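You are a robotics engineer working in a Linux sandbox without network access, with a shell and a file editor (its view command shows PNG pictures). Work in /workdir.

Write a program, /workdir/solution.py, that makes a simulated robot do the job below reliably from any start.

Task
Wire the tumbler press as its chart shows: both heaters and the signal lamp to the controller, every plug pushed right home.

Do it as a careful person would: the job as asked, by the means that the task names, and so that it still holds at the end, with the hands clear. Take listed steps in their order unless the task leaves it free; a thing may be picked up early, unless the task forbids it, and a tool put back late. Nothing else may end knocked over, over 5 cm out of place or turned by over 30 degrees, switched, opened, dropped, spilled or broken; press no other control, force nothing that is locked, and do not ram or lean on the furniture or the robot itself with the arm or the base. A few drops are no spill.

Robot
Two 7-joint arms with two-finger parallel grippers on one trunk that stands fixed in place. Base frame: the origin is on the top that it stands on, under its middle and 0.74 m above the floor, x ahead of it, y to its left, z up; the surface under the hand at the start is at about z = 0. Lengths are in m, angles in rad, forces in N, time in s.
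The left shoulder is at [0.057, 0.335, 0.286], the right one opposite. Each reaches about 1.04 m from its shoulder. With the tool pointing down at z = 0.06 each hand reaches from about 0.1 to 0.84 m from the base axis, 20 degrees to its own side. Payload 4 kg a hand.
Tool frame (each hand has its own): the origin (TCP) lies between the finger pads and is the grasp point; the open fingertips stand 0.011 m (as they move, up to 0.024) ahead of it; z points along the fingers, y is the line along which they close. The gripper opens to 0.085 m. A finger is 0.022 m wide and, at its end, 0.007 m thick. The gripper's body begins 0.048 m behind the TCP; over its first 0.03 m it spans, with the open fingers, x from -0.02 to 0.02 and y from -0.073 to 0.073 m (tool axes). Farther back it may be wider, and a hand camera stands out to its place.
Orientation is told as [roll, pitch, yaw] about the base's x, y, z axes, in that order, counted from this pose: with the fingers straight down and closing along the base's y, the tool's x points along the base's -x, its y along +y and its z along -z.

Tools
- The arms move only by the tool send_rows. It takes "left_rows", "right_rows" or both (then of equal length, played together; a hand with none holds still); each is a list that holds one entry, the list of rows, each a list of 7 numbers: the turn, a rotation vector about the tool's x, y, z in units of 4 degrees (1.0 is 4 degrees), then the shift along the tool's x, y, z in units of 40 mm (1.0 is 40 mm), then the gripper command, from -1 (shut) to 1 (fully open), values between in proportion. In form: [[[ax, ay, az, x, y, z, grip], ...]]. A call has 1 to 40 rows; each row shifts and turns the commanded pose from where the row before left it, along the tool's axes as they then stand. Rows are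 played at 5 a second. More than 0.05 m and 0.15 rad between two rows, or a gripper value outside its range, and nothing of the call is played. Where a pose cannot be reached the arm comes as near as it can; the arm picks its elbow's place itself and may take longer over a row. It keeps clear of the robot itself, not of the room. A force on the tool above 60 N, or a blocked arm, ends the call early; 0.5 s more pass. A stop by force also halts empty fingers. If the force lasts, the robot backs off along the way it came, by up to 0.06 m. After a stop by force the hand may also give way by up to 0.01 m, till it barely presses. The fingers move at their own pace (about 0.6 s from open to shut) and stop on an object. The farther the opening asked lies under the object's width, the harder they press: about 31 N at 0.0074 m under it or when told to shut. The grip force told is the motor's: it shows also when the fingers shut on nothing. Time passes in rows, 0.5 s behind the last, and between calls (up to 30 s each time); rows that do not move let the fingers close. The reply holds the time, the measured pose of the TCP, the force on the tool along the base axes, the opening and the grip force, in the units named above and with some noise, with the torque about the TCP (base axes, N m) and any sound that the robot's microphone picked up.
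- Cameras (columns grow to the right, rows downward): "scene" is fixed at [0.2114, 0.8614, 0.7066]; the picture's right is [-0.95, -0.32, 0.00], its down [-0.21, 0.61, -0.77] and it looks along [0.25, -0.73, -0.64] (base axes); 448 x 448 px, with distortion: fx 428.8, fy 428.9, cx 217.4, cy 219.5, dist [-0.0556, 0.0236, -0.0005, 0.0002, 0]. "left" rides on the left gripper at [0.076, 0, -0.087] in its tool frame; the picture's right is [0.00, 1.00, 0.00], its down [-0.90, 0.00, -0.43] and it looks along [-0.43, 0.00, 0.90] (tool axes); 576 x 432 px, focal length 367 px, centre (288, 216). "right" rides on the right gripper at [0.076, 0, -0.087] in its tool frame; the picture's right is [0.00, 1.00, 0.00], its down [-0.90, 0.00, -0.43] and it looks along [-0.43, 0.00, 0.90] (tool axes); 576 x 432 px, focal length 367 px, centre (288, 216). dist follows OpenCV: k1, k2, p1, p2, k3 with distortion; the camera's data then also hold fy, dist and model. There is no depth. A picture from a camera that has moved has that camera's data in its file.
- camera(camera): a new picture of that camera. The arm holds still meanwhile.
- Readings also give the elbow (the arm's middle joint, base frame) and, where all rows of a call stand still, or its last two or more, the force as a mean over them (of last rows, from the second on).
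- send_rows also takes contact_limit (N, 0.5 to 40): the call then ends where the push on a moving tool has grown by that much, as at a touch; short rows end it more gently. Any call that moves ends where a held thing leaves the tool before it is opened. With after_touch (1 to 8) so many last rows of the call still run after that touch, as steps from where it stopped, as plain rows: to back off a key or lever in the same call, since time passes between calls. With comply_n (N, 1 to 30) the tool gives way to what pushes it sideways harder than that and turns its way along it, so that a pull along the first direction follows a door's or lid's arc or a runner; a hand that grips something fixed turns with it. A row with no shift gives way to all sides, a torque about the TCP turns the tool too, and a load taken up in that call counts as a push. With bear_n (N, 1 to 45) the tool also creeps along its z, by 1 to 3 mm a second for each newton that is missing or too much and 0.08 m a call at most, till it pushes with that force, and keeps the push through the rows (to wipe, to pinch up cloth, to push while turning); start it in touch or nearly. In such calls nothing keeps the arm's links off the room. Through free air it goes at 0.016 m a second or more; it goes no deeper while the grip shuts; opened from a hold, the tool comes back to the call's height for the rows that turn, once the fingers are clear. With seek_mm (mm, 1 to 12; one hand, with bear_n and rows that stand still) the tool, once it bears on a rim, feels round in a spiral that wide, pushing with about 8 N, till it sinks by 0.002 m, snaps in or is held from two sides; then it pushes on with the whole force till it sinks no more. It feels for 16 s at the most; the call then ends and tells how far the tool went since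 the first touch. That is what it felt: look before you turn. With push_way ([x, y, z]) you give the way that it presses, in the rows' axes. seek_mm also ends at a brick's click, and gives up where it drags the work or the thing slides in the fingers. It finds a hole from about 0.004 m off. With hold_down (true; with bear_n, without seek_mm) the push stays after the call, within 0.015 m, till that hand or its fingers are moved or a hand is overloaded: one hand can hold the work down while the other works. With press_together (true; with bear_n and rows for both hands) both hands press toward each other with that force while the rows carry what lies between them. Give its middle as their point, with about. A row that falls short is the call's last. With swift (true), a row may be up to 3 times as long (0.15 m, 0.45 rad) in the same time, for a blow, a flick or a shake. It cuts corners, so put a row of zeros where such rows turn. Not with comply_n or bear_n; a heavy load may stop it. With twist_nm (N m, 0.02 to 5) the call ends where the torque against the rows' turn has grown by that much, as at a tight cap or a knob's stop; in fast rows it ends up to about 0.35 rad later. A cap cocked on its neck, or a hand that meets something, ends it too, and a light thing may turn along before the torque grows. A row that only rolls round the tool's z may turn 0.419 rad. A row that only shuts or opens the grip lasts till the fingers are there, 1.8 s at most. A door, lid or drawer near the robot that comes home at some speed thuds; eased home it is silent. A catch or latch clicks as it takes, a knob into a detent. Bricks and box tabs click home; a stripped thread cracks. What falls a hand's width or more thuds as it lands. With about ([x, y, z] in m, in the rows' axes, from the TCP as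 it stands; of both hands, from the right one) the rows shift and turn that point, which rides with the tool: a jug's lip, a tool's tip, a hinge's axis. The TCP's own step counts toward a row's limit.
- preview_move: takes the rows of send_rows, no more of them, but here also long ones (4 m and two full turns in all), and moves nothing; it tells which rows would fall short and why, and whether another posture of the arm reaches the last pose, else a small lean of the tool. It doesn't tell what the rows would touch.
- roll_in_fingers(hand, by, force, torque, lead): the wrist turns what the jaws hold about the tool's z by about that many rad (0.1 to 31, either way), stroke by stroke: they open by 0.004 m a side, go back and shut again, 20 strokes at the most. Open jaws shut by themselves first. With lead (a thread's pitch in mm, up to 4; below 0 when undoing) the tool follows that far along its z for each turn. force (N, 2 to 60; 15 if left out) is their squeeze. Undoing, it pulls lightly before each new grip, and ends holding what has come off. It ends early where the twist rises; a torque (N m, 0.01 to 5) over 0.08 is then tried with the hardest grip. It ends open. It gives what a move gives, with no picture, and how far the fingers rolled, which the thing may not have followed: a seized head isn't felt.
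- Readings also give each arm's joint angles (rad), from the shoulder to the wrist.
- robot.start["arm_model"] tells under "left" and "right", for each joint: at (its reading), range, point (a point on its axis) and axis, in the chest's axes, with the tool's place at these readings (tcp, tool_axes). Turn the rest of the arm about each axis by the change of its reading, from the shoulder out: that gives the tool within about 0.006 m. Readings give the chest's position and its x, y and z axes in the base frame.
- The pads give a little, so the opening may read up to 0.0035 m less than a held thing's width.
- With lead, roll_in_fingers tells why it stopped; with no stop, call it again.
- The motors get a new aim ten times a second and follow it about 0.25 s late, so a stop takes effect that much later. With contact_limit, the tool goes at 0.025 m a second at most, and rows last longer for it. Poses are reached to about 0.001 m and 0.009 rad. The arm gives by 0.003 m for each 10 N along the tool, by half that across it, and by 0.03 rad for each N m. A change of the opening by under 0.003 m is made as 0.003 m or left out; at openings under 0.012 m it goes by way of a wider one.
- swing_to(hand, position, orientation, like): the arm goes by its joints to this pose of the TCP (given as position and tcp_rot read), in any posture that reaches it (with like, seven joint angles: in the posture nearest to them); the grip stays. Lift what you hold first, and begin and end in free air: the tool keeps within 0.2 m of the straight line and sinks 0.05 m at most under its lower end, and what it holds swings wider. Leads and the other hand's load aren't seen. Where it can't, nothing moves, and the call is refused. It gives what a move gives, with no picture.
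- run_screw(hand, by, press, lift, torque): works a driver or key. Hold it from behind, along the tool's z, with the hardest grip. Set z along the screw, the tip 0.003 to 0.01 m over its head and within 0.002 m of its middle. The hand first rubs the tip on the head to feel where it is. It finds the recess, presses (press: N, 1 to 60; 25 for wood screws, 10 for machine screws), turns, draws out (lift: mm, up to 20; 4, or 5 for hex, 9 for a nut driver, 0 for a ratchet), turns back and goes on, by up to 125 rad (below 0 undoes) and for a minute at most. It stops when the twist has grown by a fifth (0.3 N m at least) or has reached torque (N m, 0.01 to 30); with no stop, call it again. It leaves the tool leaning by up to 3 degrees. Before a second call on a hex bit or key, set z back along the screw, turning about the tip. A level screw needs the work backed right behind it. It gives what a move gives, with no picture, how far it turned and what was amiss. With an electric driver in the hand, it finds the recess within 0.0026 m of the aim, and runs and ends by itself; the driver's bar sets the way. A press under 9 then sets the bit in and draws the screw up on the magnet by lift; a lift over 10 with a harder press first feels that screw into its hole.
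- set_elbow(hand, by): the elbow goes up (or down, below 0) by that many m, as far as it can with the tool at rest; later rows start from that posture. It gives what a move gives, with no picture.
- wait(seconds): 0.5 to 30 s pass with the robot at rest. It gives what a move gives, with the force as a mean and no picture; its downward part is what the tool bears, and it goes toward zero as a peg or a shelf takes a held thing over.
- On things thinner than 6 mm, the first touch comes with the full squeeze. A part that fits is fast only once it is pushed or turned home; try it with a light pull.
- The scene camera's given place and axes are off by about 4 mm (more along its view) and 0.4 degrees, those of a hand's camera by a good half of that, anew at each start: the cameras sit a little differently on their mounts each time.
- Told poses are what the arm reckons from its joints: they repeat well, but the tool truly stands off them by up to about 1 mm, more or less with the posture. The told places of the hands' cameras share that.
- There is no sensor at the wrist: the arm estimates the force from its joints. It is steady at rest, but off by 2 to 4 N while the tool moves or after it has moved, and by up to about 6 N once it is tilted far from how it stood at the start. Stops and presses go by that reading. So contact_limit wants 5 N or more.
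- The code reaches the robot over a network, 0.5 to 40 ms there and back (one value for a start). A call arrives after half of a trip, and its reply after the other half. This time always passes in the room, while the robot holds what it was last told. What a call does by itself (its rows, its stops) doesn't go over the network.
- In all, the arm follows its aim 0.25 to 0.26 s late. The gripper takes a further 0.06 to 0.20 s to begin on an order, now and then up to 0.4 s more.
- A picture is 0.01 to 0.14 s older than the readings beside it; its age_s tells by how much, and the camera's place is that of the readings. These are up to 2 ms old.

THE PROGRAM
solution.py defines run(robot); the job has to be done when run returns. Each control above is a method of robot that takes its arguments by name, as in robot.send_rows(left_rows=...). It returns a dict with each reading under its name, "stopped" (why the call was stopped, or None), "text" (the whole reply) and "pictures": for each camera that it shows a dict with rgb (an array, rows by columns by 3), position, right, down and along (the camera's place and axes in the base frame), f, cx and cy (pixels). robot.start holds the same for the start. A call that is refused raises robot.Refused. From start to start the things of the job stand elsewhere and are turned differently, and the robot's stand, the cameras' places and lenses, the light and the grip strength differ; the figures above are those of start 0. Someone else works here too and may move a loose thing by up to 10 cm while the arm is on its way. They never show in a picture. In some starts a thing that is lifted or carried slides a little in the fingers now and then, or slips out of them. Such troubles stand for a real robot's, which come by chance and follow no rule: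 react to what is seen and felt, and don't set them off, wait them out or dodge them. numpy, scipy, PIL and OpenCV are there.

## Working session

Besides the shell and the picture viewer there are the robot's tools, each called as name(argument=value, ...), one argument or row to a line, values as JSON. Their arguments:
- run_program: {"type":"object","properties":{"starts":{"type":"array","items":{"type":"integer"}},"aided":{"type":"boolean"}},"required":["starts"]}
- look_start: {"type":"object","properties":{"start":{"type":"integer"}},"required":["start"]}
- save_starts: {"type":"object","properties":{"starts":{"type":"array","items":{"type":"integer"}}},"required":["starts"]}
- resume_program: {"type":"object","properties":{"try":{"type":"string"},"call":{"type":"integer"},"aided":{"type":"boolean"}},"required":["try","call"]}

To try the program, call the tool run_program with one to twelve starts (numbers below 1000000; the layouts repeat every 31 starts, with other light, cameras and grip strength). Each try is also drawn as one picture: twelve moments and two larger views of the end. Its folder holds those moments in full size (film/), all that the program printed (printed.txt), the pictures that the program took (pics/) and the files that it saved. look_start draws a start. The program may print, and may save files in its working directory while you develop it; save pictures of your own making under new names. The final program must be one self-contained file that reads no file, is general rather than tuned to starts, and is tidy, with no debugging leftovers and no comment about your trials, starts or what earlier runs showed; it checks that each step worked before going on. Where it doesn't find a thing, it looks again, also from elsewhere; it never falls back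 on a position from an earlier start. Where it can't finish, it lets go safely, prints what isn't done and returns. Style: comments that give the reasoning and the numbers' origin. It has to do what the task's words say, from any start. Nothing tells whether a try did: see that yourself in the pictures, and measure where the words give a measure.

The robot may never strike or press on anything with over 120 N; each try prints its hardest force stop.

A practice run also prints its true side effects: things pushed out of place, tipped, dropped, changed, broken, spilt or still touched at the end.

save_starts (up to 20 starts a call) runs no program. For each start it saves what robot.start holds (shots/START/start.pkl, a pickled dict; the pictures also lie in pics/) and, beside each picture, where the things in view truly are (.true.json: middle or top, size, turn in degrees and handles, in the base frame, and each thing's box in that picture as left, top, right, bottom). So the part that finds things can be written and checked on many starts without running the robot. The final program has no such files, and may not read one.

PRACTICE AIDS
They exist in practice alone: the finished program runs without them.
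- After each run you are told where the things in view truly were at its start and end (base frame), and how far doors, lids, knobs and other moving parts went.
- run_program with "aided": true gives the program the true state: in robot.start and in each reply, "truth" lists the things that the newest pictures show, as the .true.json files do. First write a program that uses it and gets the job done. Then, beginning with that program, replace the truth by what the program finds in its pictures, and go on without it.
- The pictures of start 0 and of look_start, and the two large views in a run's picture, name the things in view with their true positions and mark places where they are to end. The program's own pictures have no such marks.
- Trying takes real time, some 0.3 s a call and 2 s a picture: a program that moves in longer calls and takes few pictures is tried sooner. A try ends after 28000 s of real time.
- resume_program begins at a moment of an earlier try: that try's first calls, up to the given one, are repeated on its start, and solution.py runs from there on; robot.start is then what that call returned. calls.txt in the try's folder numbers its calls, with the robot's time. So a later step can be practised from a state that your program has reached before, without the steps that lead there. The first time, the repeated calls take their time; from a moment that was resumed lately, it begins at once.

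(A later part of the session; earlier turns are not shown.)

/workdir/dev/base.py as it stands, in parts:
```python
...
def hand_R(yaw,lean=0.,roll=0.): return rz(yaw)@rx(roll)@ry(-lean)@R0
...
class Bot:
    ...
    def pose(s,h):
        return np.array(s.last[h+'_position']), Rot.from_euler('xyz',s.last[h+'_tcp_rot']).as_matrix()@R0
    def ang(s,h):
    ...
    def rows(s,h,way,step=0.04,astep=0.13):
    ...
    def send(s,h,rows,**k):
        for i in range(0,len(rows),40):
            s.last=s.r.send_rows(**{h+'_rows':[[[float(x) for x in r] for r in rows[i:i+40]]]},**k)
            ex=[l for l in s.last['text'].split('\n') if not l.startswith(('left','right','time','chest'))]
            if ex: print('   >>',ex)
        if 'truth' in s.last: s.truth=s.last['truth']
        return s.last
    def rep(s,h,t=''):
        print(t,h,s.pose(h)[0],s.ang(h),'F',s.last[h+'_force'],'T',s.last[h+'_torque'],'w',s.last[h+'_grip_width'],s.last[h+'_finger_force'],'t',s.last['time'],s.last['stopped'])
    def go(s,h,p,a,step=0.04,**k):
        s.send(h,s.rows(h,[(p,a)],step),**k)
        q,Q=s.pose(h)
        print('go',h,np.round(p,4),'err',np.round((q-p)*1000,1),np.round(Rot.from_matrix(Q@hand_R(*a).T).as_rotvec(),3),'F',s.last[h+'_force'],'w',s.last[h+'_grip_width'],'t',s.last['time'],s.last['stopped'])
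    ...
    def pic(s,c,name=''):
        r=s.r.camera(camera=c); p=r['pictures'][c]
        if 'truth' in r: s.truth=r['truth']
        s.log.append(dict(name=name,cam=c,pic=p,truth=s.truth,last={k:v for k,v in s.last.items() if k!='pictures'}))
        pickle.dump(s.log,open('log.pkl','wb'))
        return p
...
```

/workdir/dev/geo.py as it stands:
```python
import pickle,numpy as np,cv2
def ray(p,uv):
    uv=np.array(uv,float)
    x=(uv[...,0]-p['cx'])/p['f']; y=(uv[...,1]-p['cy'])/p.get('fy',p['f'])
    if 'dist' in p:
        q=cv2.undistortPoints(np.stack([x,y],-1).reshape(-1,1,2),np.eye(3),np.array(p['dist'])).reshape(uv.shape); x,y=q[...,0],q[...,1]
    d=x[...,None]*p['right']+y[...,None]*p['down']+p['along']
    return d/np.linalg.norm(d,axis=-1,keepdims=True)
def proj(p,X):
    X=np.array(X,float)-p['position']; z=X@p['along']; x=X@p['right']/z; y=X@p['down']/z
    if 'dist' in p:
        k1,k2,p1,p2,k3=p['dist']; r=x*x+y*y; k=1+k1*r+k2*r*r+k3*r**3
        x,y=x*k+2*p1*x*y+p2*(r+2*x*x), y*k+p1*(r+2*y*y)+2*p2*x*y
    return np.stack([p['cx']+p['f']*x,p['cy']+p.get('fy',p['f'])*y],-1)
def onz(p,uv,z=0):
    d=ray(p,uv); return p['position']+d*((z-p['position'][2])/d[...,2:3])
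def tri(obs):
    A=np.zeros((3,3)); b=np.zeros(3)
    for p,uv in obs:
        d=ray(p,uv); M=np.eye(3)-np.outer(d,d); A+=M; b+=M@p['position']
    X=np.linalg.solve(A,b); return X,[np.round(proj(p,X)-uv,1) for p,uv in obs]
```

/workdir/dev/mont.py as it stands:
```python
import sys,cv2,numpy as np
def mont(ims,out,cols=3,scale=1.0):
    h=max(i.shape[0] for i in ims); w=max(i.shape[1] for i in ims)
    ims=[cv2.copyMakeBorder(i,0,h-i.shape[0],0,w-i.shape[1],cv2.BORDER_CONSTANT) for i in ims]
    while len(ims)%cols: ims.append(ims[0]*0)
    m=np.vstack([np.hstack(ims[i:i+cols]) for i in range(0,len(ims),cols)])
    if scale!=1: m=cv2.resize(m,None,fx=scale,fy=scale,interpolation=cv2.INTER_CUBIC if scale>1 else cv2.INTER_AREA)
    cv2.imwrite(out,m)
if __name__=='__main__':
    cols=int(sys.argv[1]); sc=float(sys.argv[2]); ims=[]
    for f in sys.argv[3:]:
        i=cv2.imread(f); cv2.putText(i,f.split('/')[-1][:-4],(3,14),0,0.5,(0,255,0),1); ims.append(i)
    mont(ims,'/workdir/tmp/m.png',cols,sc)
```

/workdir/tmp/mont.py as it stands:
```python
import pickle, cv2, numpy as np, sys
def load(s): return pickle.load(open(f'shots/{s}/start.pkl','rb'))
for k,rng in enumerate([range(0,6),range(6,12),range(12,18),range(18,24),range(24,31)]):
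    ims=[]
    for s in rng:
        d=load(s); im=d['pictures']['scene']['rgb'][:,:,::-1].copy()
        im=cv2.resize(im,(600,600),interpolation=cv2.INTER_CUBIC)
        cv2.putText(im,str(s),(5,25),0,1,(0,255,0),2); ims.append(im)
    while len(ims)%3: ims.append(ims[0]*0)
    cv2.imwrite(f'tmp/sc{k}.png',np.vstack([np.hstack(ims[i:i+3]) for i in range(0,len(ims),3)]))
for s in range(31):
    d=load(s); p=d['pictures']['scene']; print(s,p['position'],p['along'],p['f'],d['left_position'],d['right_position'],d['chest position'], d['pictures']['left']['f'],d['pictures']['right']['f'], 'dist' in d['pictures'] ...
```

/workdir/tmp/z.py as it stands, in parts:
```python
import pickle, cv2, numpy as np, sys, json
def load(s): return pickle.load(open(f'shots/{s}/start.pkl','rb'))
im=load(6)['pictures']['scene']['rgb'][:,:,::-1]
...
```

resume_program(
  try="runs/005_start6",
  call=22,
  aided=true,
)

```text
start 6: the program ran to its end; ended at 49 s after 28 calls; force stops 0; side effects: none; picture: runs/006_start6/film.png
truly, at the start (base frame, m): heater lead middle [0.621, -0.225, 0.004]; heater plug middle [0.788, -0.31, 0.008], turned -119.0 degrees; heater plug middle [0.449, -0.153, 0.008], turned 70.0 degrees; probe lead middle [0.505, -0.184, 0.003]; probe plug middle [0.638, -0.318, 0.006], turned -136.0 degrees; probe plug middle [0.373, -0.048, 0.006], turned 45.0 degrees; lamp lead middle [0.443, -0.002, 0.004]; lamp plug middle [0.579, -0.13, 0.006], turned -133.0 degrees; lamp plug middle [0.31, 0.13, 0.008], turned 44.0 degrees; heater lead middle [0.28, 0.174, 0.005]; heater plug middle [0.374, 0.013, 0.008], turned -150.0 degrees; heater plug middle [0.181, 0.332, 0.008], turned 31.0 degrees; probe lead middle [0.273, 0.126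, 0.003]; probe plug middle [0.437, 0.035, 0.006], turned -126.0 degrees; probe plug middle [0.108, 0.215, 0.006], turned 61.0 degrees
truly, at the end (base frame, m): heater lead middle [0.621, -0.225, 0.004]; heater plug middle [0.788, -0.31, 0.008], turned -119.0 degrees; heater plug middle [0.449, -0.153, 0.008], turned 70.0 degrees; probe lead middle [0.505, -0.184, 0.003]; probe plug middle [0.638, -0.318, 0.006], turned -136.0 degrees; probe plug middle [0.373, -0.049, 0.007], turned 45.0 degrees; lamp lead middle [0.392, 0.003, 0.012]; lamp plug middle [0.413, -0.118, 0.045], turned 135.0 degrees; lamp plug middle [0.303, 0.137, 0.007], turned 52.0 degrees; heater lead middle [0.28, 0.174, 0.005]; heater plug middle [0.373, 0.013, 0.008], turned -150.0 degrees; heater plug middle [0.182, 0.333, 0.008], turned 31.0 degrees; probe lead middle [0.273, 0.126, 0.003]; probe plug middle [0.437, 0.035, 0.007], turned -128.0 degrees; probe plug middle [0.108, 0.215, 0.006], turned 61.0 degrees
0645] err [-0.3 -0.7 -0.4] [ 0.002  0.002 -0.003] F [1.0, -1.5, -0.5] w 0.0179 t 27.8 None
go right [ 0.428  -0.1032  0.0645] err [ 0.8  0.6 -0.5] [0.001 0.001 0.007] F [1.1, -1.4, -0.6] w 0.0179 t 28.5 None
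   tcp [ 0.3 34.1 21.3] F [-1.  -0.   0.3] [0.07, 0.07, 0.09] [-2.3337  0.349  -0.0019] 0.0179
   tcp [-0.6 32.2 21.3] F [-1.2 -0.4  0.3] [0.11, 0.0, 0.08] [-2.3337  0.349  -0.0019] 0.0179
   tcp [-0.3 30.6 21.1] F [-0.9  0.1  0.4] [0.07, 0.0, 0.11] [-2.3337  0.349  -0.0019] 0.0179
  truth [([0.419, -0.112, 0.043], 136.0, 91)]
   tcp [ 0.2 30.1 22.7] F [1.2 2.6 1.5] [0.04, -0.16, 0.12] [-2.3337  0.344  -0.0019] 0.0179
   tcp [ 0.5 29.1 23. ] F [1.5 3.7 2.5] [0.04, -0.05, 0.06] [-2.3343  0.343   0.0019] 0.0179
   tcp [ 0.6 28.5 23.2] F [2.1 6.5 2.2] [0.1, -0.11, 0.01] [-2.335  0.335  0.   ] 0.0179
  truth [([0.418, -0.113, 0.045], 136.0, 90)]
   tcp [ 0.8 28.3 23.3] F [1.6 9.1 1.6] [0.14, -0.1, 0.05] [-2.3344  0.331   0.0019] 0.0179
   tcp [ 1.  26.9 23.6] F [ 1.  10.6  1.7] [0.2, -0.13, 0.04] [-2.3344  0.33    0.0019] 0.0179
   tcp [ 1.  26.4 23.7] F [ 1.9 12.5  1.4] [0.26, -0.29, 0.06] [-2.3344  0.324   0.0019] 0.0179
  truth [([0.416, -0.114, 0.045], 136.0, 90)]
   tcp [ 0.8 25.6 23.8] F [ 1.1 14.4  0.4] [0.3, -0.26, 0.05] [-2.3344  0.319   0.0019] 0.0179
   >> ['heard: snap']
   tcp [ 1.  21.6 23.7] F [ 1.1 12.7  0.9] [0.17, -0.11, -0.03] [-2.3367  0.326   0.0009] 0.0179
   tcp [ 1.  21.5 23.8] F [ 0.9 16.   0.2] [0.31, -0.25, -0.06] [-2.3364  0.319   0.0019] 0.0179
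  truth [([0.413, -0.118, 0.045], 136.0, 89)]
   tcp [ 1.  21.4 24. ] F [ 0.1 18.7 -0.7] [0.34, -0.25, -0.08] [-2.3378  0.316   0.0038] 0.0179
   tcp [ 1.  21.3 24.1] F [ 0.9 22.  -1.5] [0.31, -0.3, -0.13] [-2.3384  0.309   0.0019] 0.0179
  truth [([0.413, -0.118, 0.045], 136.0, 89)]
   tcp [ 1.  21.4 24. ] F [ 0.6 18.8 -1.7] [0.29, -0.28, -0.1] [-2.3384  0.315   0.0019] 0.0179
grip right [ 0.4173 -0.113   0.067 ] [-2.3414  0.316   0.0019] F [-0.1, 0.4, 0.5] T [-0.1, -0.05, 0.05] w 0.0299 0.0 t 47.2 None
   tcp [ 0.9 21.5 24. ] F [0.4 0.2 0.5] [-0.1, -0.05, 0.05] [-2.3414  0.316   0.0019] 0.0299
go right [ 0.4173 -0.113   0.117 ] err [-5.6 -7.5 -2.2] [-0.019  0.021  0.003] F [0.8, -0.1, 1.1] w 0.0296 t 48.2 None
  truth [([0.413, -0.118, 0.045], 135.0, 89), ([0.303, 0.137, 0.007], 52.0, 87)]
go right [ 0.4173 -0.113   0.187 ] err [-0.4  0.2 -0.3] [-0.004 -0.001  0.004] F [1.0, 0.2, 0.9] w 0.0299 t 49.3 None
  truth [([0.413, -0.118, 0.045], 135.0, 89), ([0.303, 0.137, 0.007], 52.0, 87)]
```

```bash
cd /workdir; python3 dev/mont.py 3 1 $(ls runs/006_start6/pics/*right.png | tail -n 7 | sed 2d)
```

```text
(no output)
```

View /workdir/tmp/m.png

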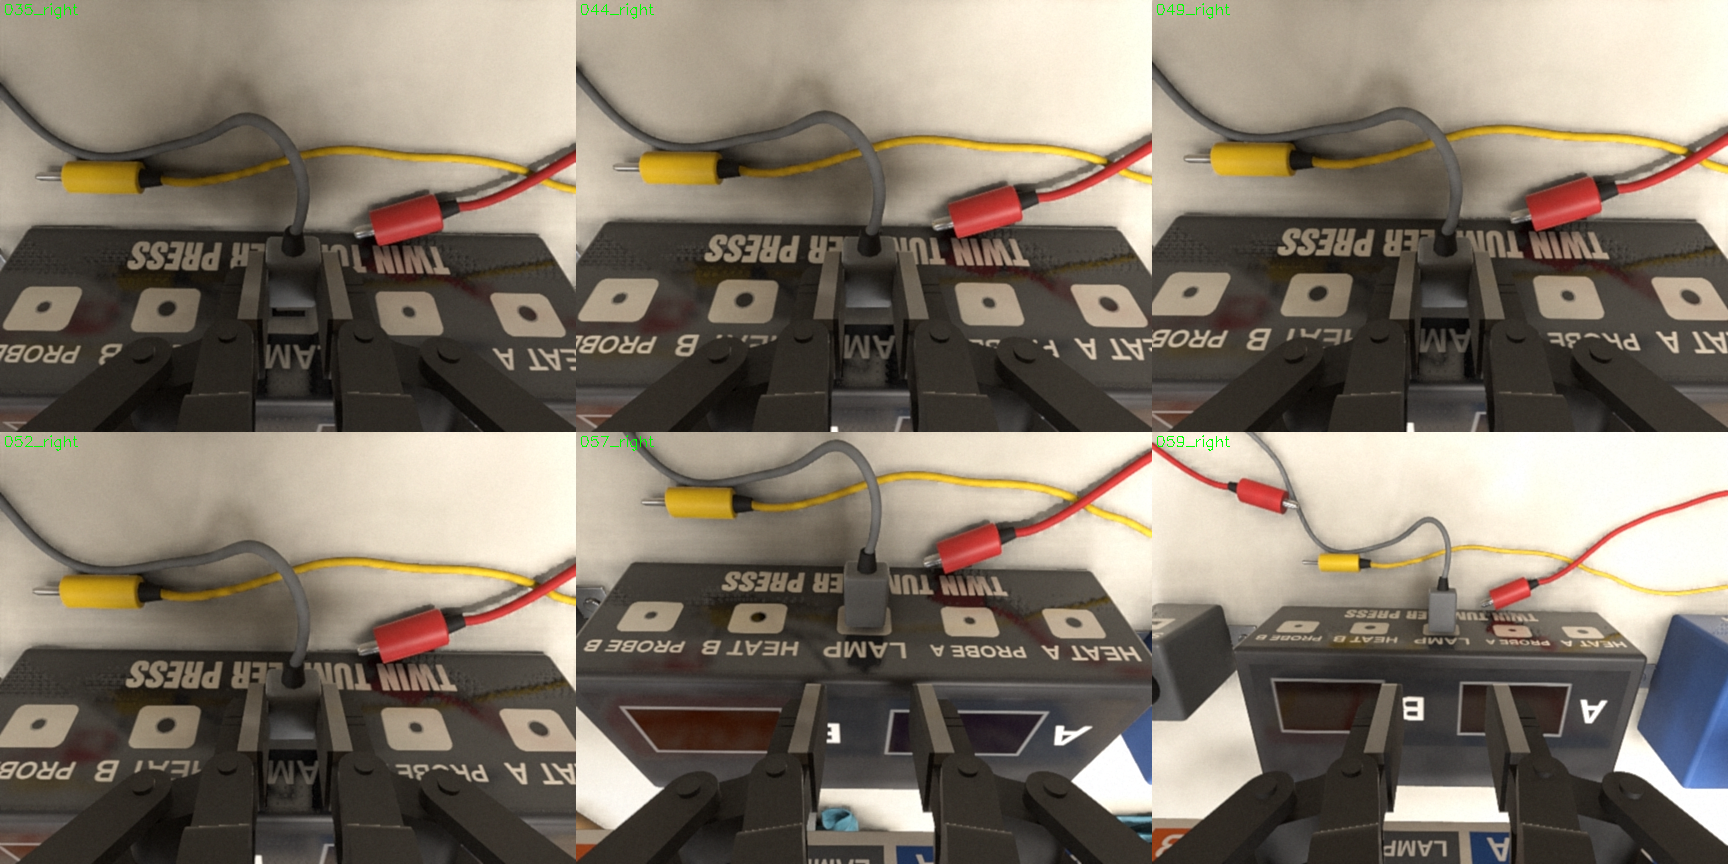

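```bash
cd /workdir; cat > tmp/t.py <<'E'
import sys; sys.path.insert(0,'dev')
from geo import *; from mont import mont
ims=[]
for s in range(0,30):
    d=pickle.load(open(f'shots/{s}/start.pkl','rb')); im=d['pictures']['right' if s not in(11,12,14,18) else 'left']['rgb'][:,:,::-1].copy()
    cv2.putText(im,str(s),(5,35),0,1.3,(0,255,0),3); ims.append(im)
mont(ims,'tmp/m.png',6,0.5)
E
python3 tmp/t.py
```

```text
(no output)
```

View /workdir/tmp/m.png

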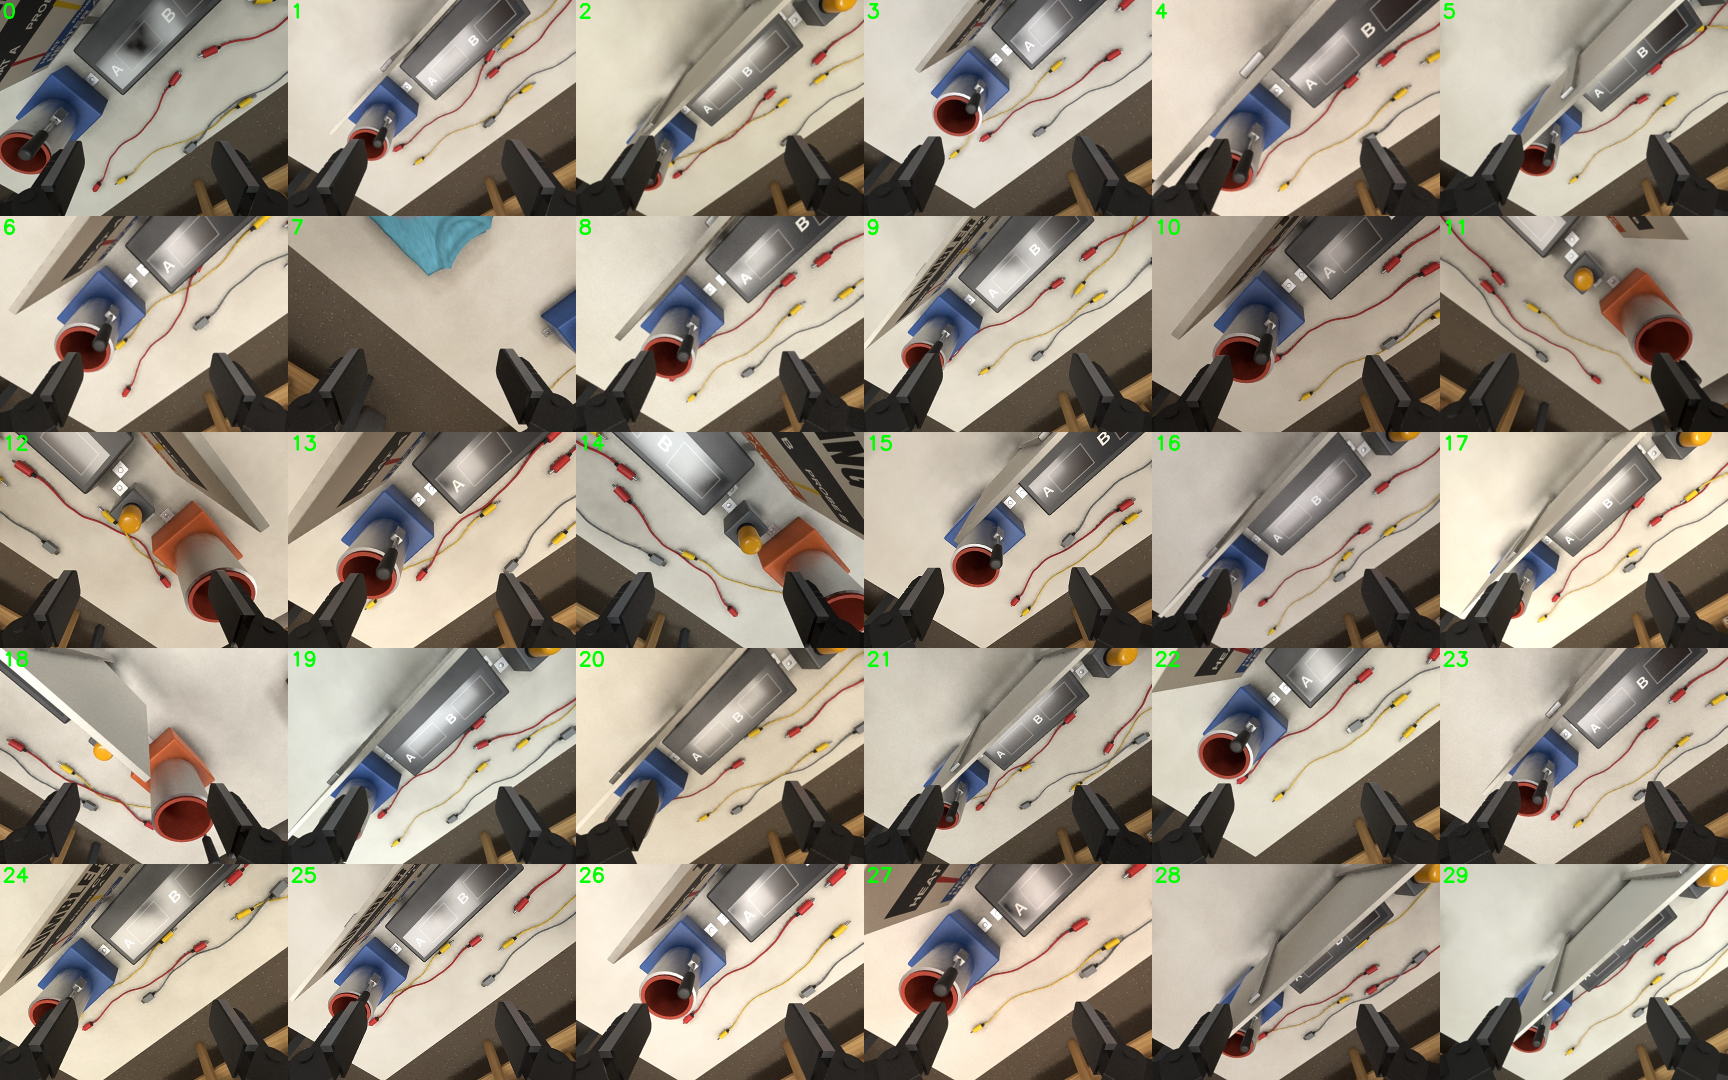

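```bash
cd /workdir; cat > tmp/t.py <<'E'
import sys; sys.path.insert(0,'dev')
from geo import *; from mont import mont
import math
def classes(rgb):
    hsv=cv2.cvtColor(rgb,cv2.COLOR_RGB2HSV); h,s,v=[hsv[...,i].astype(int) for i in range(3)]
    blue=(h>=103)&(h<=122)&(s>85)&(v>30)
    orange=(h>=5)&(h<=13)&(s>160)&(v>70)
    return blue,orange
def rough(pics):
    g=np.stack(np.meshgrid(np.arange(-0.1,1.0,0.01),np.arange(-0.7,0.7,0.01),indexing='ij'),-1)
    ring=np.array([[0.05*math.cos(a),0.05*math.sin(a),z] for a in np.arange(12)*math.pi/6 for z in (0.02,0.045,0.07)])
    X=np.concatenate([g,0*g[...,:1]],-1)[:,:,None,:]+ring
    hit=[0,0]; seen=0
    for p in pics:
        uv=np.round(proj(p,X)).astype(int); H,W=p['rgb'].shape[:2]
        ok=(uv[...,0]>=0)&(uv[...,0]<W)&(uv[...,1]>=0)&(uv[...,1]<H)
        uv[~ok]=0
        for k,m in enumerate(classes(p['rgb'])): hit[k]=hit[k]+(m[uv[...,1],uv[...,0]]&ok).mean(-1)
    hit=[cv2.GaussianBlur(x.astype(np.float32),(0,0),1) for x in hit]
    G=g.reshape(-1,2); a,b=[x.ravel() for x in hit]; ia=np.argsort(-a)[:1500]; ib=np.argsort(-b)[:1500]
    D=np.linalg.norm(G[ia][:,None]-G[ib][None],axis=-1)
    sc=np.sqrt(a[ia][:,None]*b[ib][None])*np.exp(-((D-0.585)/0.08)**2)
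    i,j=np.unravel_index(sc.argmax(),sc.shape)
    return G[ia[i]],G[ib[j]],a[ia[i]],b[ib[j]],D[i,j]
ims=[]; out={}
for s in range(31):
    d=pickle.load(open(f'shots/{s}/start.pkl','rb')); P=d['pictures']
    A,B,a,b,D=rough(P.values()); u=(B-A)/D; n=np.array([u[1],-u[0]]); c=A+u*(D*0.25/0.585)+n*0.058
    A2,B2,*_=rough([P['scene']])
    t=json.load(open(f'shots/{s}/pics/000_scene.true.json'))['things'] if (json:=__import__('json')) else 0
    print(s,np.round(c,3),round(math.degrees(math.atan2(n[1],n[0])),1),'%.2f %.2f %.3f'%(a,b,D),np.round(A2-A,2),np.round(B2-B,2),'n:',sorted(int(1000*(np.array(x['centre'][:2])-c)@n) for x in t if 'plug' in x['name']))
    im=P['scene']['rgb'][:,:,::-1].copy()
    for uu in (-0.27,-0.22,-0.096,-0.048,0,0.048,0.096,0.195,0.307,0.357):
        q=proj(P['scene'],[*(c+u*uu),0.045]); cv2.circle(im,tuple(int(round(v)) for v in q),2,(0,255,0),-1)
    q=proj(P['scene'],[*(c+u*0.04),0.045]).astype(int); im=cv2.getRectSubPix(im,(300,220),(float(q[0]),float(q[1])))
    cv2.putText(im,str(s),(5,15),0,0.6,(0,255,0),2); ims.append(im)
mont(ims,'tmp/m.png',6)
E
python3 tmp/t.py
```

```text
0 [ 0.402 -0.024] 40.8 1.23 0.50 0.581 [0. 0.] [0. 0.] n: [30, 45, 46, 129, 138, 158, 168, 186, 194, 217]
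1 [ 0.396 -0.12 ] 44.3 1.18 0.55 0.587 [0. 0.] [0. 0.] n: [9, 27, 33, 56, 62, 68, 136, 164, 168, 176]
2 [ 0.471 -0.113] 45.7 0.69 0.51 0.587 [0.02 0.02] [0. 0.] n: [17, 28, 54, 60, 68, 97, 112, 143, 180, 202]
3 [ 0.396 -0.124] 45.0 1.15 0.53 0.580 [-0.01 -0.01] [0. 0.] n: [42, 45, 52, 53, 69, 124, 149, 162, 171, 188]
4 [ 0.405 -0.06 ] 47.8 0.98 0.39 0.581 [-0.01 -0.01] [0. 0.] n: [35, 48, 51, 76, 117, 130, 134, 175, 213, 230]
5 [ 0.405 -0.138] 45.7 0.78 0.46 0.573 [0. 0.] [0. 0.] n: [4, 21, 30, 39, 50, 81, 135, 146, 217, 223]
6 [ 0.406 -0.134] 45.0 0.90 0.55 0.580 [0. 0.] [0. 0.] n: [16, 33, 36, 37, 81, 118, 125, 141, 145, 170]
7 [ 0.406 -0.057] 42.2 0.82 0.38 0.581 [0.01 0.01] [0. 0.] n: [53, 105, 128, 142, 158, 158, 170, 176, 197, 214]
8 [ 0.441 -0.107] 46.4 1.08 0.40 0.580 [ 0.02 -0.01] [ 0.02 -0.01] n: [39, 52, 68, 94, 119, 124, 166, 174, 198, 207]
9 [ 0.412 -0.114] 40.8 1.09 0.48 0.581 [-0.01 -0.01] [0. 0.] n: [-14, 23, 39, 43, 47, 96, 124, 144, 149, 185]
10 [ 0.401 -0.133] 45.7 0.97 0.43 0.587 [ 0.   -0.01] [ 0.   -0.01] n: [36, 44, 58, 118, 157, 169, 186, 201, 206, 219]
11 [0.296 0.014] -45.0 0.61 0.99 0.580 [0.01 0.01] [0.02 0.  ] n: [5, 25, 35, 59, 112, 115, 146, 159, 163, 208]
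12 [0.369 0.089] -46.4 0.35 0.93 0.580 [0.   0.01] [0.   0.01] n: [5, 20, 42, 48, 61, 114, 155, 164, 174]
13 [ 0.406 -0.13 ] 44.3 0.87 0.51 0.587 [-0.01  0.01] [0.   0.01] n: [25, 40, 47, 57, 72, 77, 111, 153, 203, 215]
14 [0.376 0.019] -45.7 0.58 0.87 0.573 [0.01 0.  ] [0.02 0.  ] n: [4, 33, 50, 90, 103, 105, 146, 160, 167, 207]
15 [ 0.405 -0.138] 45.7 0.82 0.45 0.573 [0. 0.] [0. 0.] n: [62, 63, 102, 111, 125, 134, 157, 172, 181, 212]
16 [ 0.461 -0.127] 46.4 0.95 0.44 0.580 [-0.01 -0.01] [0. 0.] n: [74, 97, 110, 130, 157, 180, 183, 197, 198, 203]
17 [ 0.491 -0.131] 43.6 1.00 0.60 0.580 [0.01 0.  ] [0. 0.] n: [18, 79, 85, 87, 92, 92, 117, 122, 155, 155]
18 [0.376 0.104] -45.0 0.62 0.71 0.580 [0.01 0.01] [0.01 0.01] n: [-4, 55, 100, 108, 124, 143, 151, 172, 193, 217]
19 [ 0.461 -0.127] 46.4 1.04 0.45 0.580 [-0.01 -0.02] [0. 0.] n: [40, 45, 88, 136, 153, 157, 157, 209, 212, 213]
20 [ 0.486 -0.105] 40.1 1.26 0.58 0.575 [0.01 0.01] [-0.01  0.  ] n: [7, 23, 47, 49, 53, 63, 127, 143, 156, 166]
21 [ 0.471 -0.121] 43.6 1.09 0.44 0.580 [0.   0.01] [0. 0.] n: [18, 30, 44, 63, 68, 144, 166, 171, 208, 217]
22 [ 0.346 -0.061] 42.9 0.90 0.52 0.573 [0.02 0.  ] [ 0.   -0.01] n: [25, 35, 96, 110, 129, 132, 160, 208]
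23 [ 0.47  -0.141] 47.1 0.92 0.46 0.573 [-0.01 -0.01] [0. 0.] n: [69, 69, 76, 89, 141, 163, 168, 200, 215, 216]
24 [ 0.446 -0.12 ] 35.7 1.14 0.07 0.566 [ 0.   -0.01] [0. 0.] n: [-92, -32, -8, 39, 44, 50, 54, 54, 76, 99]
25 [ 0.396 -0.124] 45.0 1.14 0.48 0.580 [0.   0.01] [0.   0.01] n: [19, 26, 28, 44, 67, 75, 129, 156, 161, 178]
26 [ 0.405 -0.148] 45.7 0.91 0.47 0.573 [-0.01  0.  ] [-0.01  0.01] n: [44, 52, 55, 67, 146, 174, 176, 198, 219, 224]
27 [ 0.412 -0.127] 42.9 0.47 0.48 0.587 [ 0.01 -0.03] [ 0.01 -0.01] n: [22, 55, 69, 70, 114, 136, 150, 166, 171, 180]
28 [ 0.446 -0.164] 45.0 0.89 0.40 0.580 [ 0.   -0.01] [0. 0.] n: [26, 28, 53, 54, 103, 127, 153, 156, 160, 191]
29 [ 0.481 -0.124] 44.3 0.76 0.51 0.573 [0.01 0.  ] [0. 0.] n: [23, 37, 39, 85, 129, 152, 156, 183, 184, 206]
30 [ 0.421 -0.134] 44.3 0.95 0.42 0.573 [0.01 0.  ] [0. 0.] n: [27, 43, 75, 80, 80, 142, 148, 181, 193, 203]
```

View /workdir/tmp/m.png

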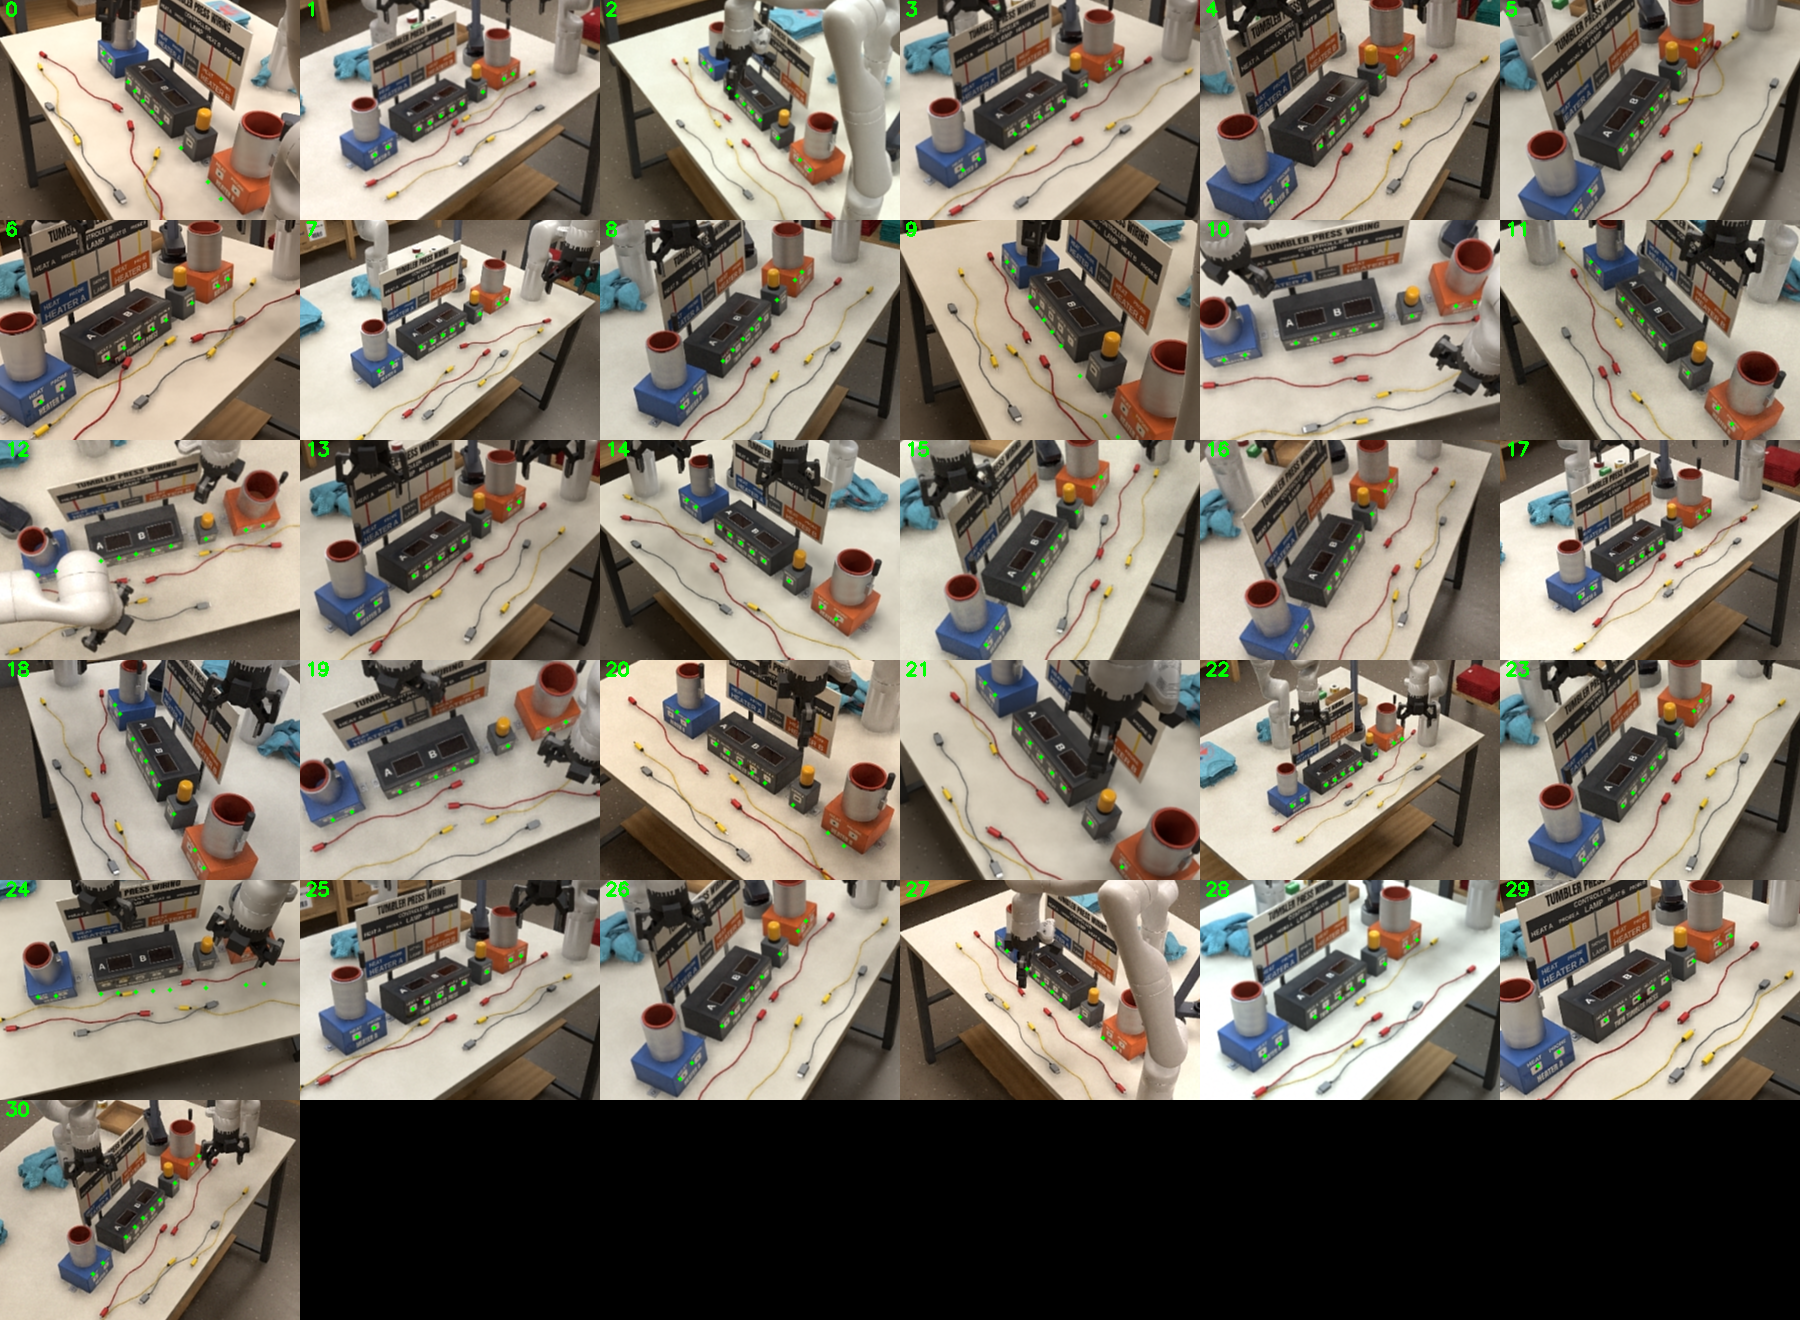

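```bash
cd /workdir; cat > dev/e4.py <<'E'
def proj(p,X):
    X=np.array(X,float)-p['position']; z=X@p['along']; x=X@p['right']/z; y=X@p['down']/z
    if 'dist' in p:
        k1,k2,p1,p2,k3=p['dist']; r=x*x+y*y; k=1+k1*r+k2*r*r+k3*r**3
        x,y=x*k+2*p1*x*y+p2*(r+2*x*x), y*k+p1*(r+2*y*y)+2*p2*x*y
    return np.stack([p['cx']+p['f']*x,p['cy']+p.get('fy',p['f'])*y],-1)
def classes(rgb):
    hsv=cv2.cvtColor(rgb,cv2.COLOR_RGB2HSV); h,s,v=[hsv[...,i].astype(int) for i in range(3)]
    return (h>=103)&(h<=122)&(s>85)&(v>30),(h>=5)&(h<=13)&(s>160)&(v>70)
def rough(pics):
    g=np.stack(np.meshgrid(np.arange(-0.1,1.0,0.01),np.arange(-0.7,0.7,0.01),indexing='ij'),-1)
    ring=np.array([[0.05*math.cos(a),0.05*math.sin(a),z] for a in np.arange(12)*math.pi/6 for z in (0.02,0.045,0.07)])
    X=np.concatenate([g,0*g[...,:1]],-1)[:,:,None,:]+ring
    hit=[0,0]
    for p in pics:
        uv=np.round(proj(p,X)).astype(int); H,W=p['rgb'].shape[:2]
        ok=(uv[...,0]>=0)&(uv[...,0]<W)&(uv[...,1]>=0)&(uv[...,1]<H)
        uv[~ok]=0
        for k,m in enumerate(classes(p['rgb'])): hit[k]=hit[k]+(m[uv[...,1],uv[...,0]]&ok).mean(-1)
    hit=[cv2.GaussianBlur(x.astype(np.float32),(0,0),1) for x in hit]
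    G=g.reshape(-1,2); a,b=[x.ravel() for x in hit]; ia=np.argsort(-a)[:1500]; ib=np.argsort(-b)[:1500]
    D=np.linalg.norm(G[ia][:,None]-G[ib][None],axis=-1)
    sc=np.sqrt(a[ia][:,None]*b[ib][None])*np.exp(-((D-0.585)/0.08)**2)
    i,j=np.unravel_index(sc.argmax(),sc.shape)
    return G[ia[i]],G[ib[j]],a[ia[i]],b[ib[j]],D[i,j]
def run(robot):
    b=Bot(robot); Z=np.array([0,0,1.]); pics=list(robot.start['pictures'].values())
    for h,sg in (('left',1),('right',-1)):
        p=b.pose(h)[0]
        b.send(h,b.rows(h,[([p[0],p[1],0.42],[0]),([0.36,0.2*sg,0.42],[0,-0.2])]))
    for h in ('left','right'): pics.append(b.pic(h,'high'))
    A,B,sa,sb,D=rough(pics); u=np.array([*(B-A)/D,0]); n=np.array([u[1],-u[0],0]); c=np.array([*A,0])+u*(D*0.25/0.585)+n*0.058
    th=math.atan2(n[1],n[0]); print('rough',c,math.degrees(th),sa,sb,D)
    h,o,sg=('right','left',1) if th>0 else ('left','right',-1)
    b.send(o,b.rows(o,[([0.3,0.6*sg,0.42],[0.6*sg,0]),([0.0,0.72*sg,0.36],[1.5*sg,0])])); b.rep(o); print(b.last[o+'_joint angles'],b.last[o+'_elbow'])
    Y=th-sg*math.pi
    def view(name,uu,nn,z,dy,lean):
        R=hand_R(Y+dy,lean); p=c+uu*u+nn*n+z*Z-R@[0.076,0,-0.087]
        b.go(h,p,[Y+dy,lean]); print('    ',b.last[h+'_joint angles'],b.last[h+'_elbow']); b.pic(h,name)
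        b.log[-1]['rough']=(c,th)
    view('over',0.03,0.2,0.52,0,0.0)
    view('fingers',0.03,0.2,0.23,0,-0.3)
    view('sock',-0.08,0.18,0.2,0.55,0.45)
    view('sock',-0.17,0.16,0.2,0.1,0.35)
    view('sock',0.02,0.19,0.2,0,0.45)
    view('sock',0.17,0.18,0.2,-0.5,0.45)
    view('sock',0.28,0.16,0.2,-0.1,0.35)
    view('survey',0.28,0.12,0.36,0,-0.3)
    view('survey',0.02,0.12,0.36,0,-0.3)
    view('survey',-0.24,0.12,0.36,0,-0.3)
    b.pic('scene','end')
E
cat dev/base.py dev/e4.py > solution.py
```

```text
(no output)
```

run_program(
  starts=[20,11],
  aided=true,
)

```text
start 20: the program ran to its end; ended at 33 s after 26 calls; force stops 0; side effects: none; picture: runs/007_start20/film.png
truly, at the start (base frame, m): heater lead middle [0.68, -0.28, 0.004]; heater plug middle [0.791, -0.431, 0.008], turned -144.0 degrees; heater plug middle [0.57, -0.13, 0.008], turned 36.0 degrees; probe lead middle [0.638, -0.076, 0.003]; probe plug middle [0.754, -0.225, 0.006], turned -142.0 degrees; probe plug middle [0.523, 0.074, 0.006], turned 38.0 degrees; lamp lead middle [0.598, 0.013, 0.003]; lamp plug middle [0.722, -0.126, 0.006], turned -138.0 degrees; lamp plug middle [0.474, 0.153, 0.006], turned 42.0 degrees; heater lead middle [0.359, 0.135, 0.01]; heater plug middle [0.485, -0.005, 0.008], turned 37.0 degrees; heater plug middle [0.233, 0.274, 0.008], turned -140.0 degrees; probe lead middle [0.381, 0.056, 0.003]; probe plug middle [0.49, -0.098, 0.007], turned -145.0 degrees; probe plug middle [0.286, 0.217, 0.006], turned 25.0 degrees
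truly, at the end (base frame, m): heater lead middle [0.68, -0.28, 0.004]; heater plug middle [0.791, -0.431, 0.008], turned -144.0 degrees; heater plug middle [0.57, -0.13, 0.008], turned 36.0 degrees; probe lead middle [0.638, -0.076, 0.003]; probe plug middle [0.754, -0.225, 0.006], turned -142.0 degrees; probe plug middle [0.523, 0.074, 0.006], turned 38.0 degrees; lamp lead middle [0.598, 0.013, 0.003]; lamp plug middle [0.722, -0.126, 0.006], turned -138.0 degrees; lamp plug middle [0.474, 0.153, 0.006], turned 42.0 degrees; heater lead middle [0.359, 0.135, 0.01]; heater plug middle [0.485, -0.005, 0.008], turned 37.0 degrees; heater plug middle [0.233, 0.274, 0.008], turned -140.0 degrees; probe lead middle [0.381, 0.056, 0.003]; probe plug middle [0.49, -0.098, 0.007], turned -145.0 degrees; probe plug middle [0.286, 0.217, 0.006], turned 25.0 degrees
rough [ 0.4758 -0.1238  0.    ] 44.999999999999964 1.4430581 1.3624895 0.5798275605729691
 left [0.     0.7193 0.3615] [ 1.501 -0.     0.005] F [0.2, -1.2, -0.5] T [0.28, -0.01, -0.1] w 0.0851 0.1 t 10.5 None
[0.456, -0.606, 1.499, 1.496, 0.613, 1.674, 2.74] [-0.1461, 0.4429, 0.635]
go right [ 0.5423 -0.0149  0.433 ] err [-0.8 -2.8 -1.1] [ 0.016 -0.018  0.   ] F [-0.5, -0.7, 1.2] w 0.0851 t 15.4 None
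     [0.541, 0.771, -0.188, 0.3, 0.147, 2.051, 0.18] [0.3131, -0.184, 0.5878]
go right [0.5628 0.0057 0.1244] err [-4.3 -3.8 -0.4] [-0.02   0.017 -0.004] F [-0.8, -0.9, 2.4] w 0.0851 t 18.1 None
     [0.504, 0.688, -0.082, 1.532, -0.009, 0.654, 0.227] [0.2959, -0.206, 0.611]
go right [ 0.6349 -0.1564  0.1547] err [-0.1  0.8 -0.1] [ 0.007  0.007 -0.003] F [0.3, -0.1, -1.3] w 0.0851 t 20.2 None
     [0.457, 1.073, -0.012, 0.667, 0.344, 1.698, 0.864] [0.3941, -0.1711, 0.4872]
go right [ 0.6451 -0.2092  0.1443] err [ 0.2 -0.7  0.1] [-0.002 -0.004  0.003] F [2.0, 0.5, 1.1] w 0.0851 t 21.6 None
     [0.3, 1.082, 0.002, 0.644, 0.194, 1.705, 0.586] [0.4161, -0.225, 0.483]
go right [ 0.5209 -0.0504  0.1547] err [-1.  0. -1.] [-0.001 -0.002  0.002] F [3.1, -2.1, 0.1] w 0.0851 t 23.6 None
     [0.588, 1.038, -0.016, 0.747, 0.099, 1.798, 0.188] [0.3649, -0.1328, 0.5]
go right [0.3809 0.0938 0.1547] err [ 0.8 -0.3 -0.1] [-0.011 -0.001  0.001] F [1.5, -2.1, -1.2] w 0.0851 t 25.3 None
     [0.801, 0.965, 0.009, 0.902, -0.213, 1.676, -0.49] [0.3051, -0.0849, 0.5248]
go right [0.3126 0.1233 0.1443] err [-0.1  0.2  0.5] [ 0.005  0.    -0.001] F [1.7, -0.4, 0.2] w 0.0851 t 26.6 None
     [0.974, 0.888, -0.049, 1.061, -0.073, 1.522, -0.311] [0.2481, -0.0629, 0.5521]
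go right [0.3295 0.1259 0.2544] err [-0.   0.1  0.4] [ 0.001  0.004 -0.004] F [-0.2, 0.6, 1.1] w 0.0851 t 28.4 None
     [1.075, 0.375, -0.012, 1.609, 0.117, 0.874, -0.367] [0.1381, -0.1968, 0.677]
go right [ 0.5133 -0.0579  0.2544] err [ 1.3  0.6 -0.3] [ 0.005 -0.005  0.005] F [0.7, 0.3, 2.9] w 0.0851 t 31.1 None
     [0.463, 0.374, -0.031, 1.618, -0.101, 0.857, 0.354] [0.2, -0.266, 0.678]
go right [ 0.6972 -0.2418  0.2544] err [-0.1 -1.  -0.3] [ 0.001  0.004 -0.003] F [0.1, 0.9, 3.6] w 0.0851 t 33.2 None
     [0.037, 0.682, 0.002, 1.089, -0.225, 1.159, 0.815] [0.3249, -0.3249, 0.612]

start 11: the program ran to its end; ended at 32 s after 26 calls; force stops 0; side effects: none; picture: runs/007_start11/film.png
truly, at the start (base frame, m): heater lead middle [0.277, -0.11, 0.004]; heater plug middle [0.12, -0.212, 0.008], turned 123.0 degrees; heater plug middle [0.433, -0.008, 0.008], turned -57.0 degrees; probe lead middle [0.145, -0.165, 0.003]; probe plug middle [0.001, -0.289, 0.006], turned 127.0 degrees; probe plug middle [0.283, -0.035, 0.006], turned -48.0 degrees; lamp lead middle [0.496, -0.049, 0.003]; lamp plug middle [0.349, -0.164, 0.006], turned 128.0 degrees; lamp plug middle [0.643, 0.066, 0.006], turned -52.0 degrees; heater lead middle [0.591, 0.083, 0.004]; heater plug middle [0.451, -0.038, 0.008], turned 126.0 degrees; heater plug middle [0.723, 0.215, 0.008], turned -44.0 degrees; probe lead middle [0.614, 0.208, 0.003]; probe plug middle [0.501, 0.056, 0.007], turned 143.0 degrees; probe plug middle [0.726, 0.36, 0.007], turned -37.0 degrees
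truly, at the end (base frame, m): heater lead middle [0.277, -0.11, 0.004]; heater plug middle [0.12, -0.212, 0.008], turned 123.0 degrees; heater plug middle [0.433, -0.008, 0.008], turned -57.0 degrees; probe lead middle [0.145, -0.165, 0.003]; probe plug middle [0.001, -0.289, 0.006], turned 127.0 degrees; probe plug middle [0.283, -0.035, 0.006], turned -48.0 degrees; lamp lead middle [0.496, -0.049, 0.003]; lamp plug middle [0.349, -0.164, 0.006], turned 128.0 degrees; lamp plug middle [0.643, 0.066, 0.006], turned -52.0 degrees; heater lead middle [0.591, 0.083, 0.004]; heater plug middle [0.451, -0.038, 0.008], turned 126.0 degrees; heater plug middle [0.723, 0.215, 0.008], turned -44.0 degrees; probe lead middle [0.614, 0.208, 0.003]; probe plug middle [0.501, 0.056, 0.007], turned 143.0 degrees; probe plug middle [0.726, 0.36, 0.007], turned -37.0 degrees
rough [0.2962 0.0142 0.    ] -44.999999999999964 0.6098674 1.4922289 0.5798275605729691
 right [ 0.002  -0.7222  0.3628] [-1.496  0.003 -0.005] F [-0.6, -1.1, -0.7] T [0.23, -0.22, -0.06] w 0.085 0.1 t 10.5 None
[0.466, -0.599, 1.513, 1.487, 0.607, 1.67, 2.751] [-0.1422, -0.4441, 0.637]
go left [ 0.4051 -0.0523  0.433 ] err [-0.1 -0.1 -1.6] [0.006 0.004 0.004] F [-0.3, 0.7, -1.2] w 0.085 t 14.9 None
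     [0.726, 0.56, -0.281, 0.712, 0.155, 1.892, -0.134] [0.23, 0.1868, 0.6429]
go left [ 0.4257 -0.0728  0.1244] err [ 1.2 -0.4  1. ] [-0.004 -0.006  0.002] F [1.3, -0.5, -0.8] w 0.085 t 17.2 None
     [0.705, 0.583, -0.201, 1.77, 0.279, 0.508, -0.297] [0.2389, 0.1848, 0.638]
go left [ 0.2636 -0.1449  0.1547] err [0.1 0.3 0.7] [ 0.003 -0.002 -0.004] F [0.4, 1.5, -0.7] w 0.085 t 19.3 None
     [0.885, 0.876, -0.22, 1.115, -0.152, 1.48, -0.778] [0.268, 0.0841, 0.5559]
go left [ 0.2108 -0.1551  0.1443] err [0.6 0.4 0.5] [-0.002  0.003 -0.003] F [-0.2, 0.1, 0.0] w 0.085 t 20.7 None
     [1.038, 0.862, -0.274, 1.154, 0.021, 1.445, -0.567] [0.226, 0.059, 0.561]
go left [ 0.3696 -0.0309  0.1547] err [-0.5  0.9 -1.1] [-0.002  0.007  0.003] F [-0.8, 0.2, 0.4] w 0.085 t 22.6 None
     [0.728, 0.887, -0.246, 1.107, 0.122, 1.618, -0.168] [0.3071, 0.118, 0.5529]
go left [0.5138 0.1091 0.1547] err [-0.2 -0.2  1.7] [-0.003  0.001  0.004] F [0.0, -1.6, 0.0] w 0.085 t 24.4 None
     [0.496, 0.869, -0.257, 1.133, 0.433, 1.557, 0.487] [0.3439, 0.1821, 0.5591]
go left [0.5433 0.1774 0.1443] err [-0.5  0.5 -0.2] [ 0.002 -0.004  0.   ] F [-0.1, -2.1, -0.4] w 0.085 t 25.7 None
     [0.295, 0.852, -0.225, 1.164, 0.312, 1.471, 0.328] [0.3641, 0.2441, 0.564]
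go left [0.5459 0.1605 0.2544] err [-0.1  0.2  0.4] [ 0.01  -0.004  0.002] F [1.5, 1.1, -3.9] w 0.085 t 27.5 None
     [-0.033, 0.389, -0.394, 1.628, 0.028, 0.881, 0.454] [0.2171, 0.341, 0.676]
go left [ 0.3621 -0.0233  0.2544] err [-1.8  0.1  0.9] [-0.003  0.003 -0.002] F [1.1, 0.6, -2.2] w 0.085 t 29.4 None
     [0.534, 0.255, -0.431, 1.815, 0.204, 0.805, -0.271] [0.1522, 0.2819, 0.694]
go left [ 0.1782 -0.2072  0.2544] err [1.7 0.1 1.1] [-0.001 -0.004 -0.001] F [0.2, 0.0, -2.5] w 0.085 t 32.1 None
     [1.194, 0.483, -0.403, 1.484, 0.461, 1.025, -0.955] [0.137, 0.1518, 0.6589]
```

```bash
cd /workdir; python3 dev/mont.py 4 0.8 $(ls runs/007_start20/pics/*.png | tail -n 12)
```

```text
(no output)
```

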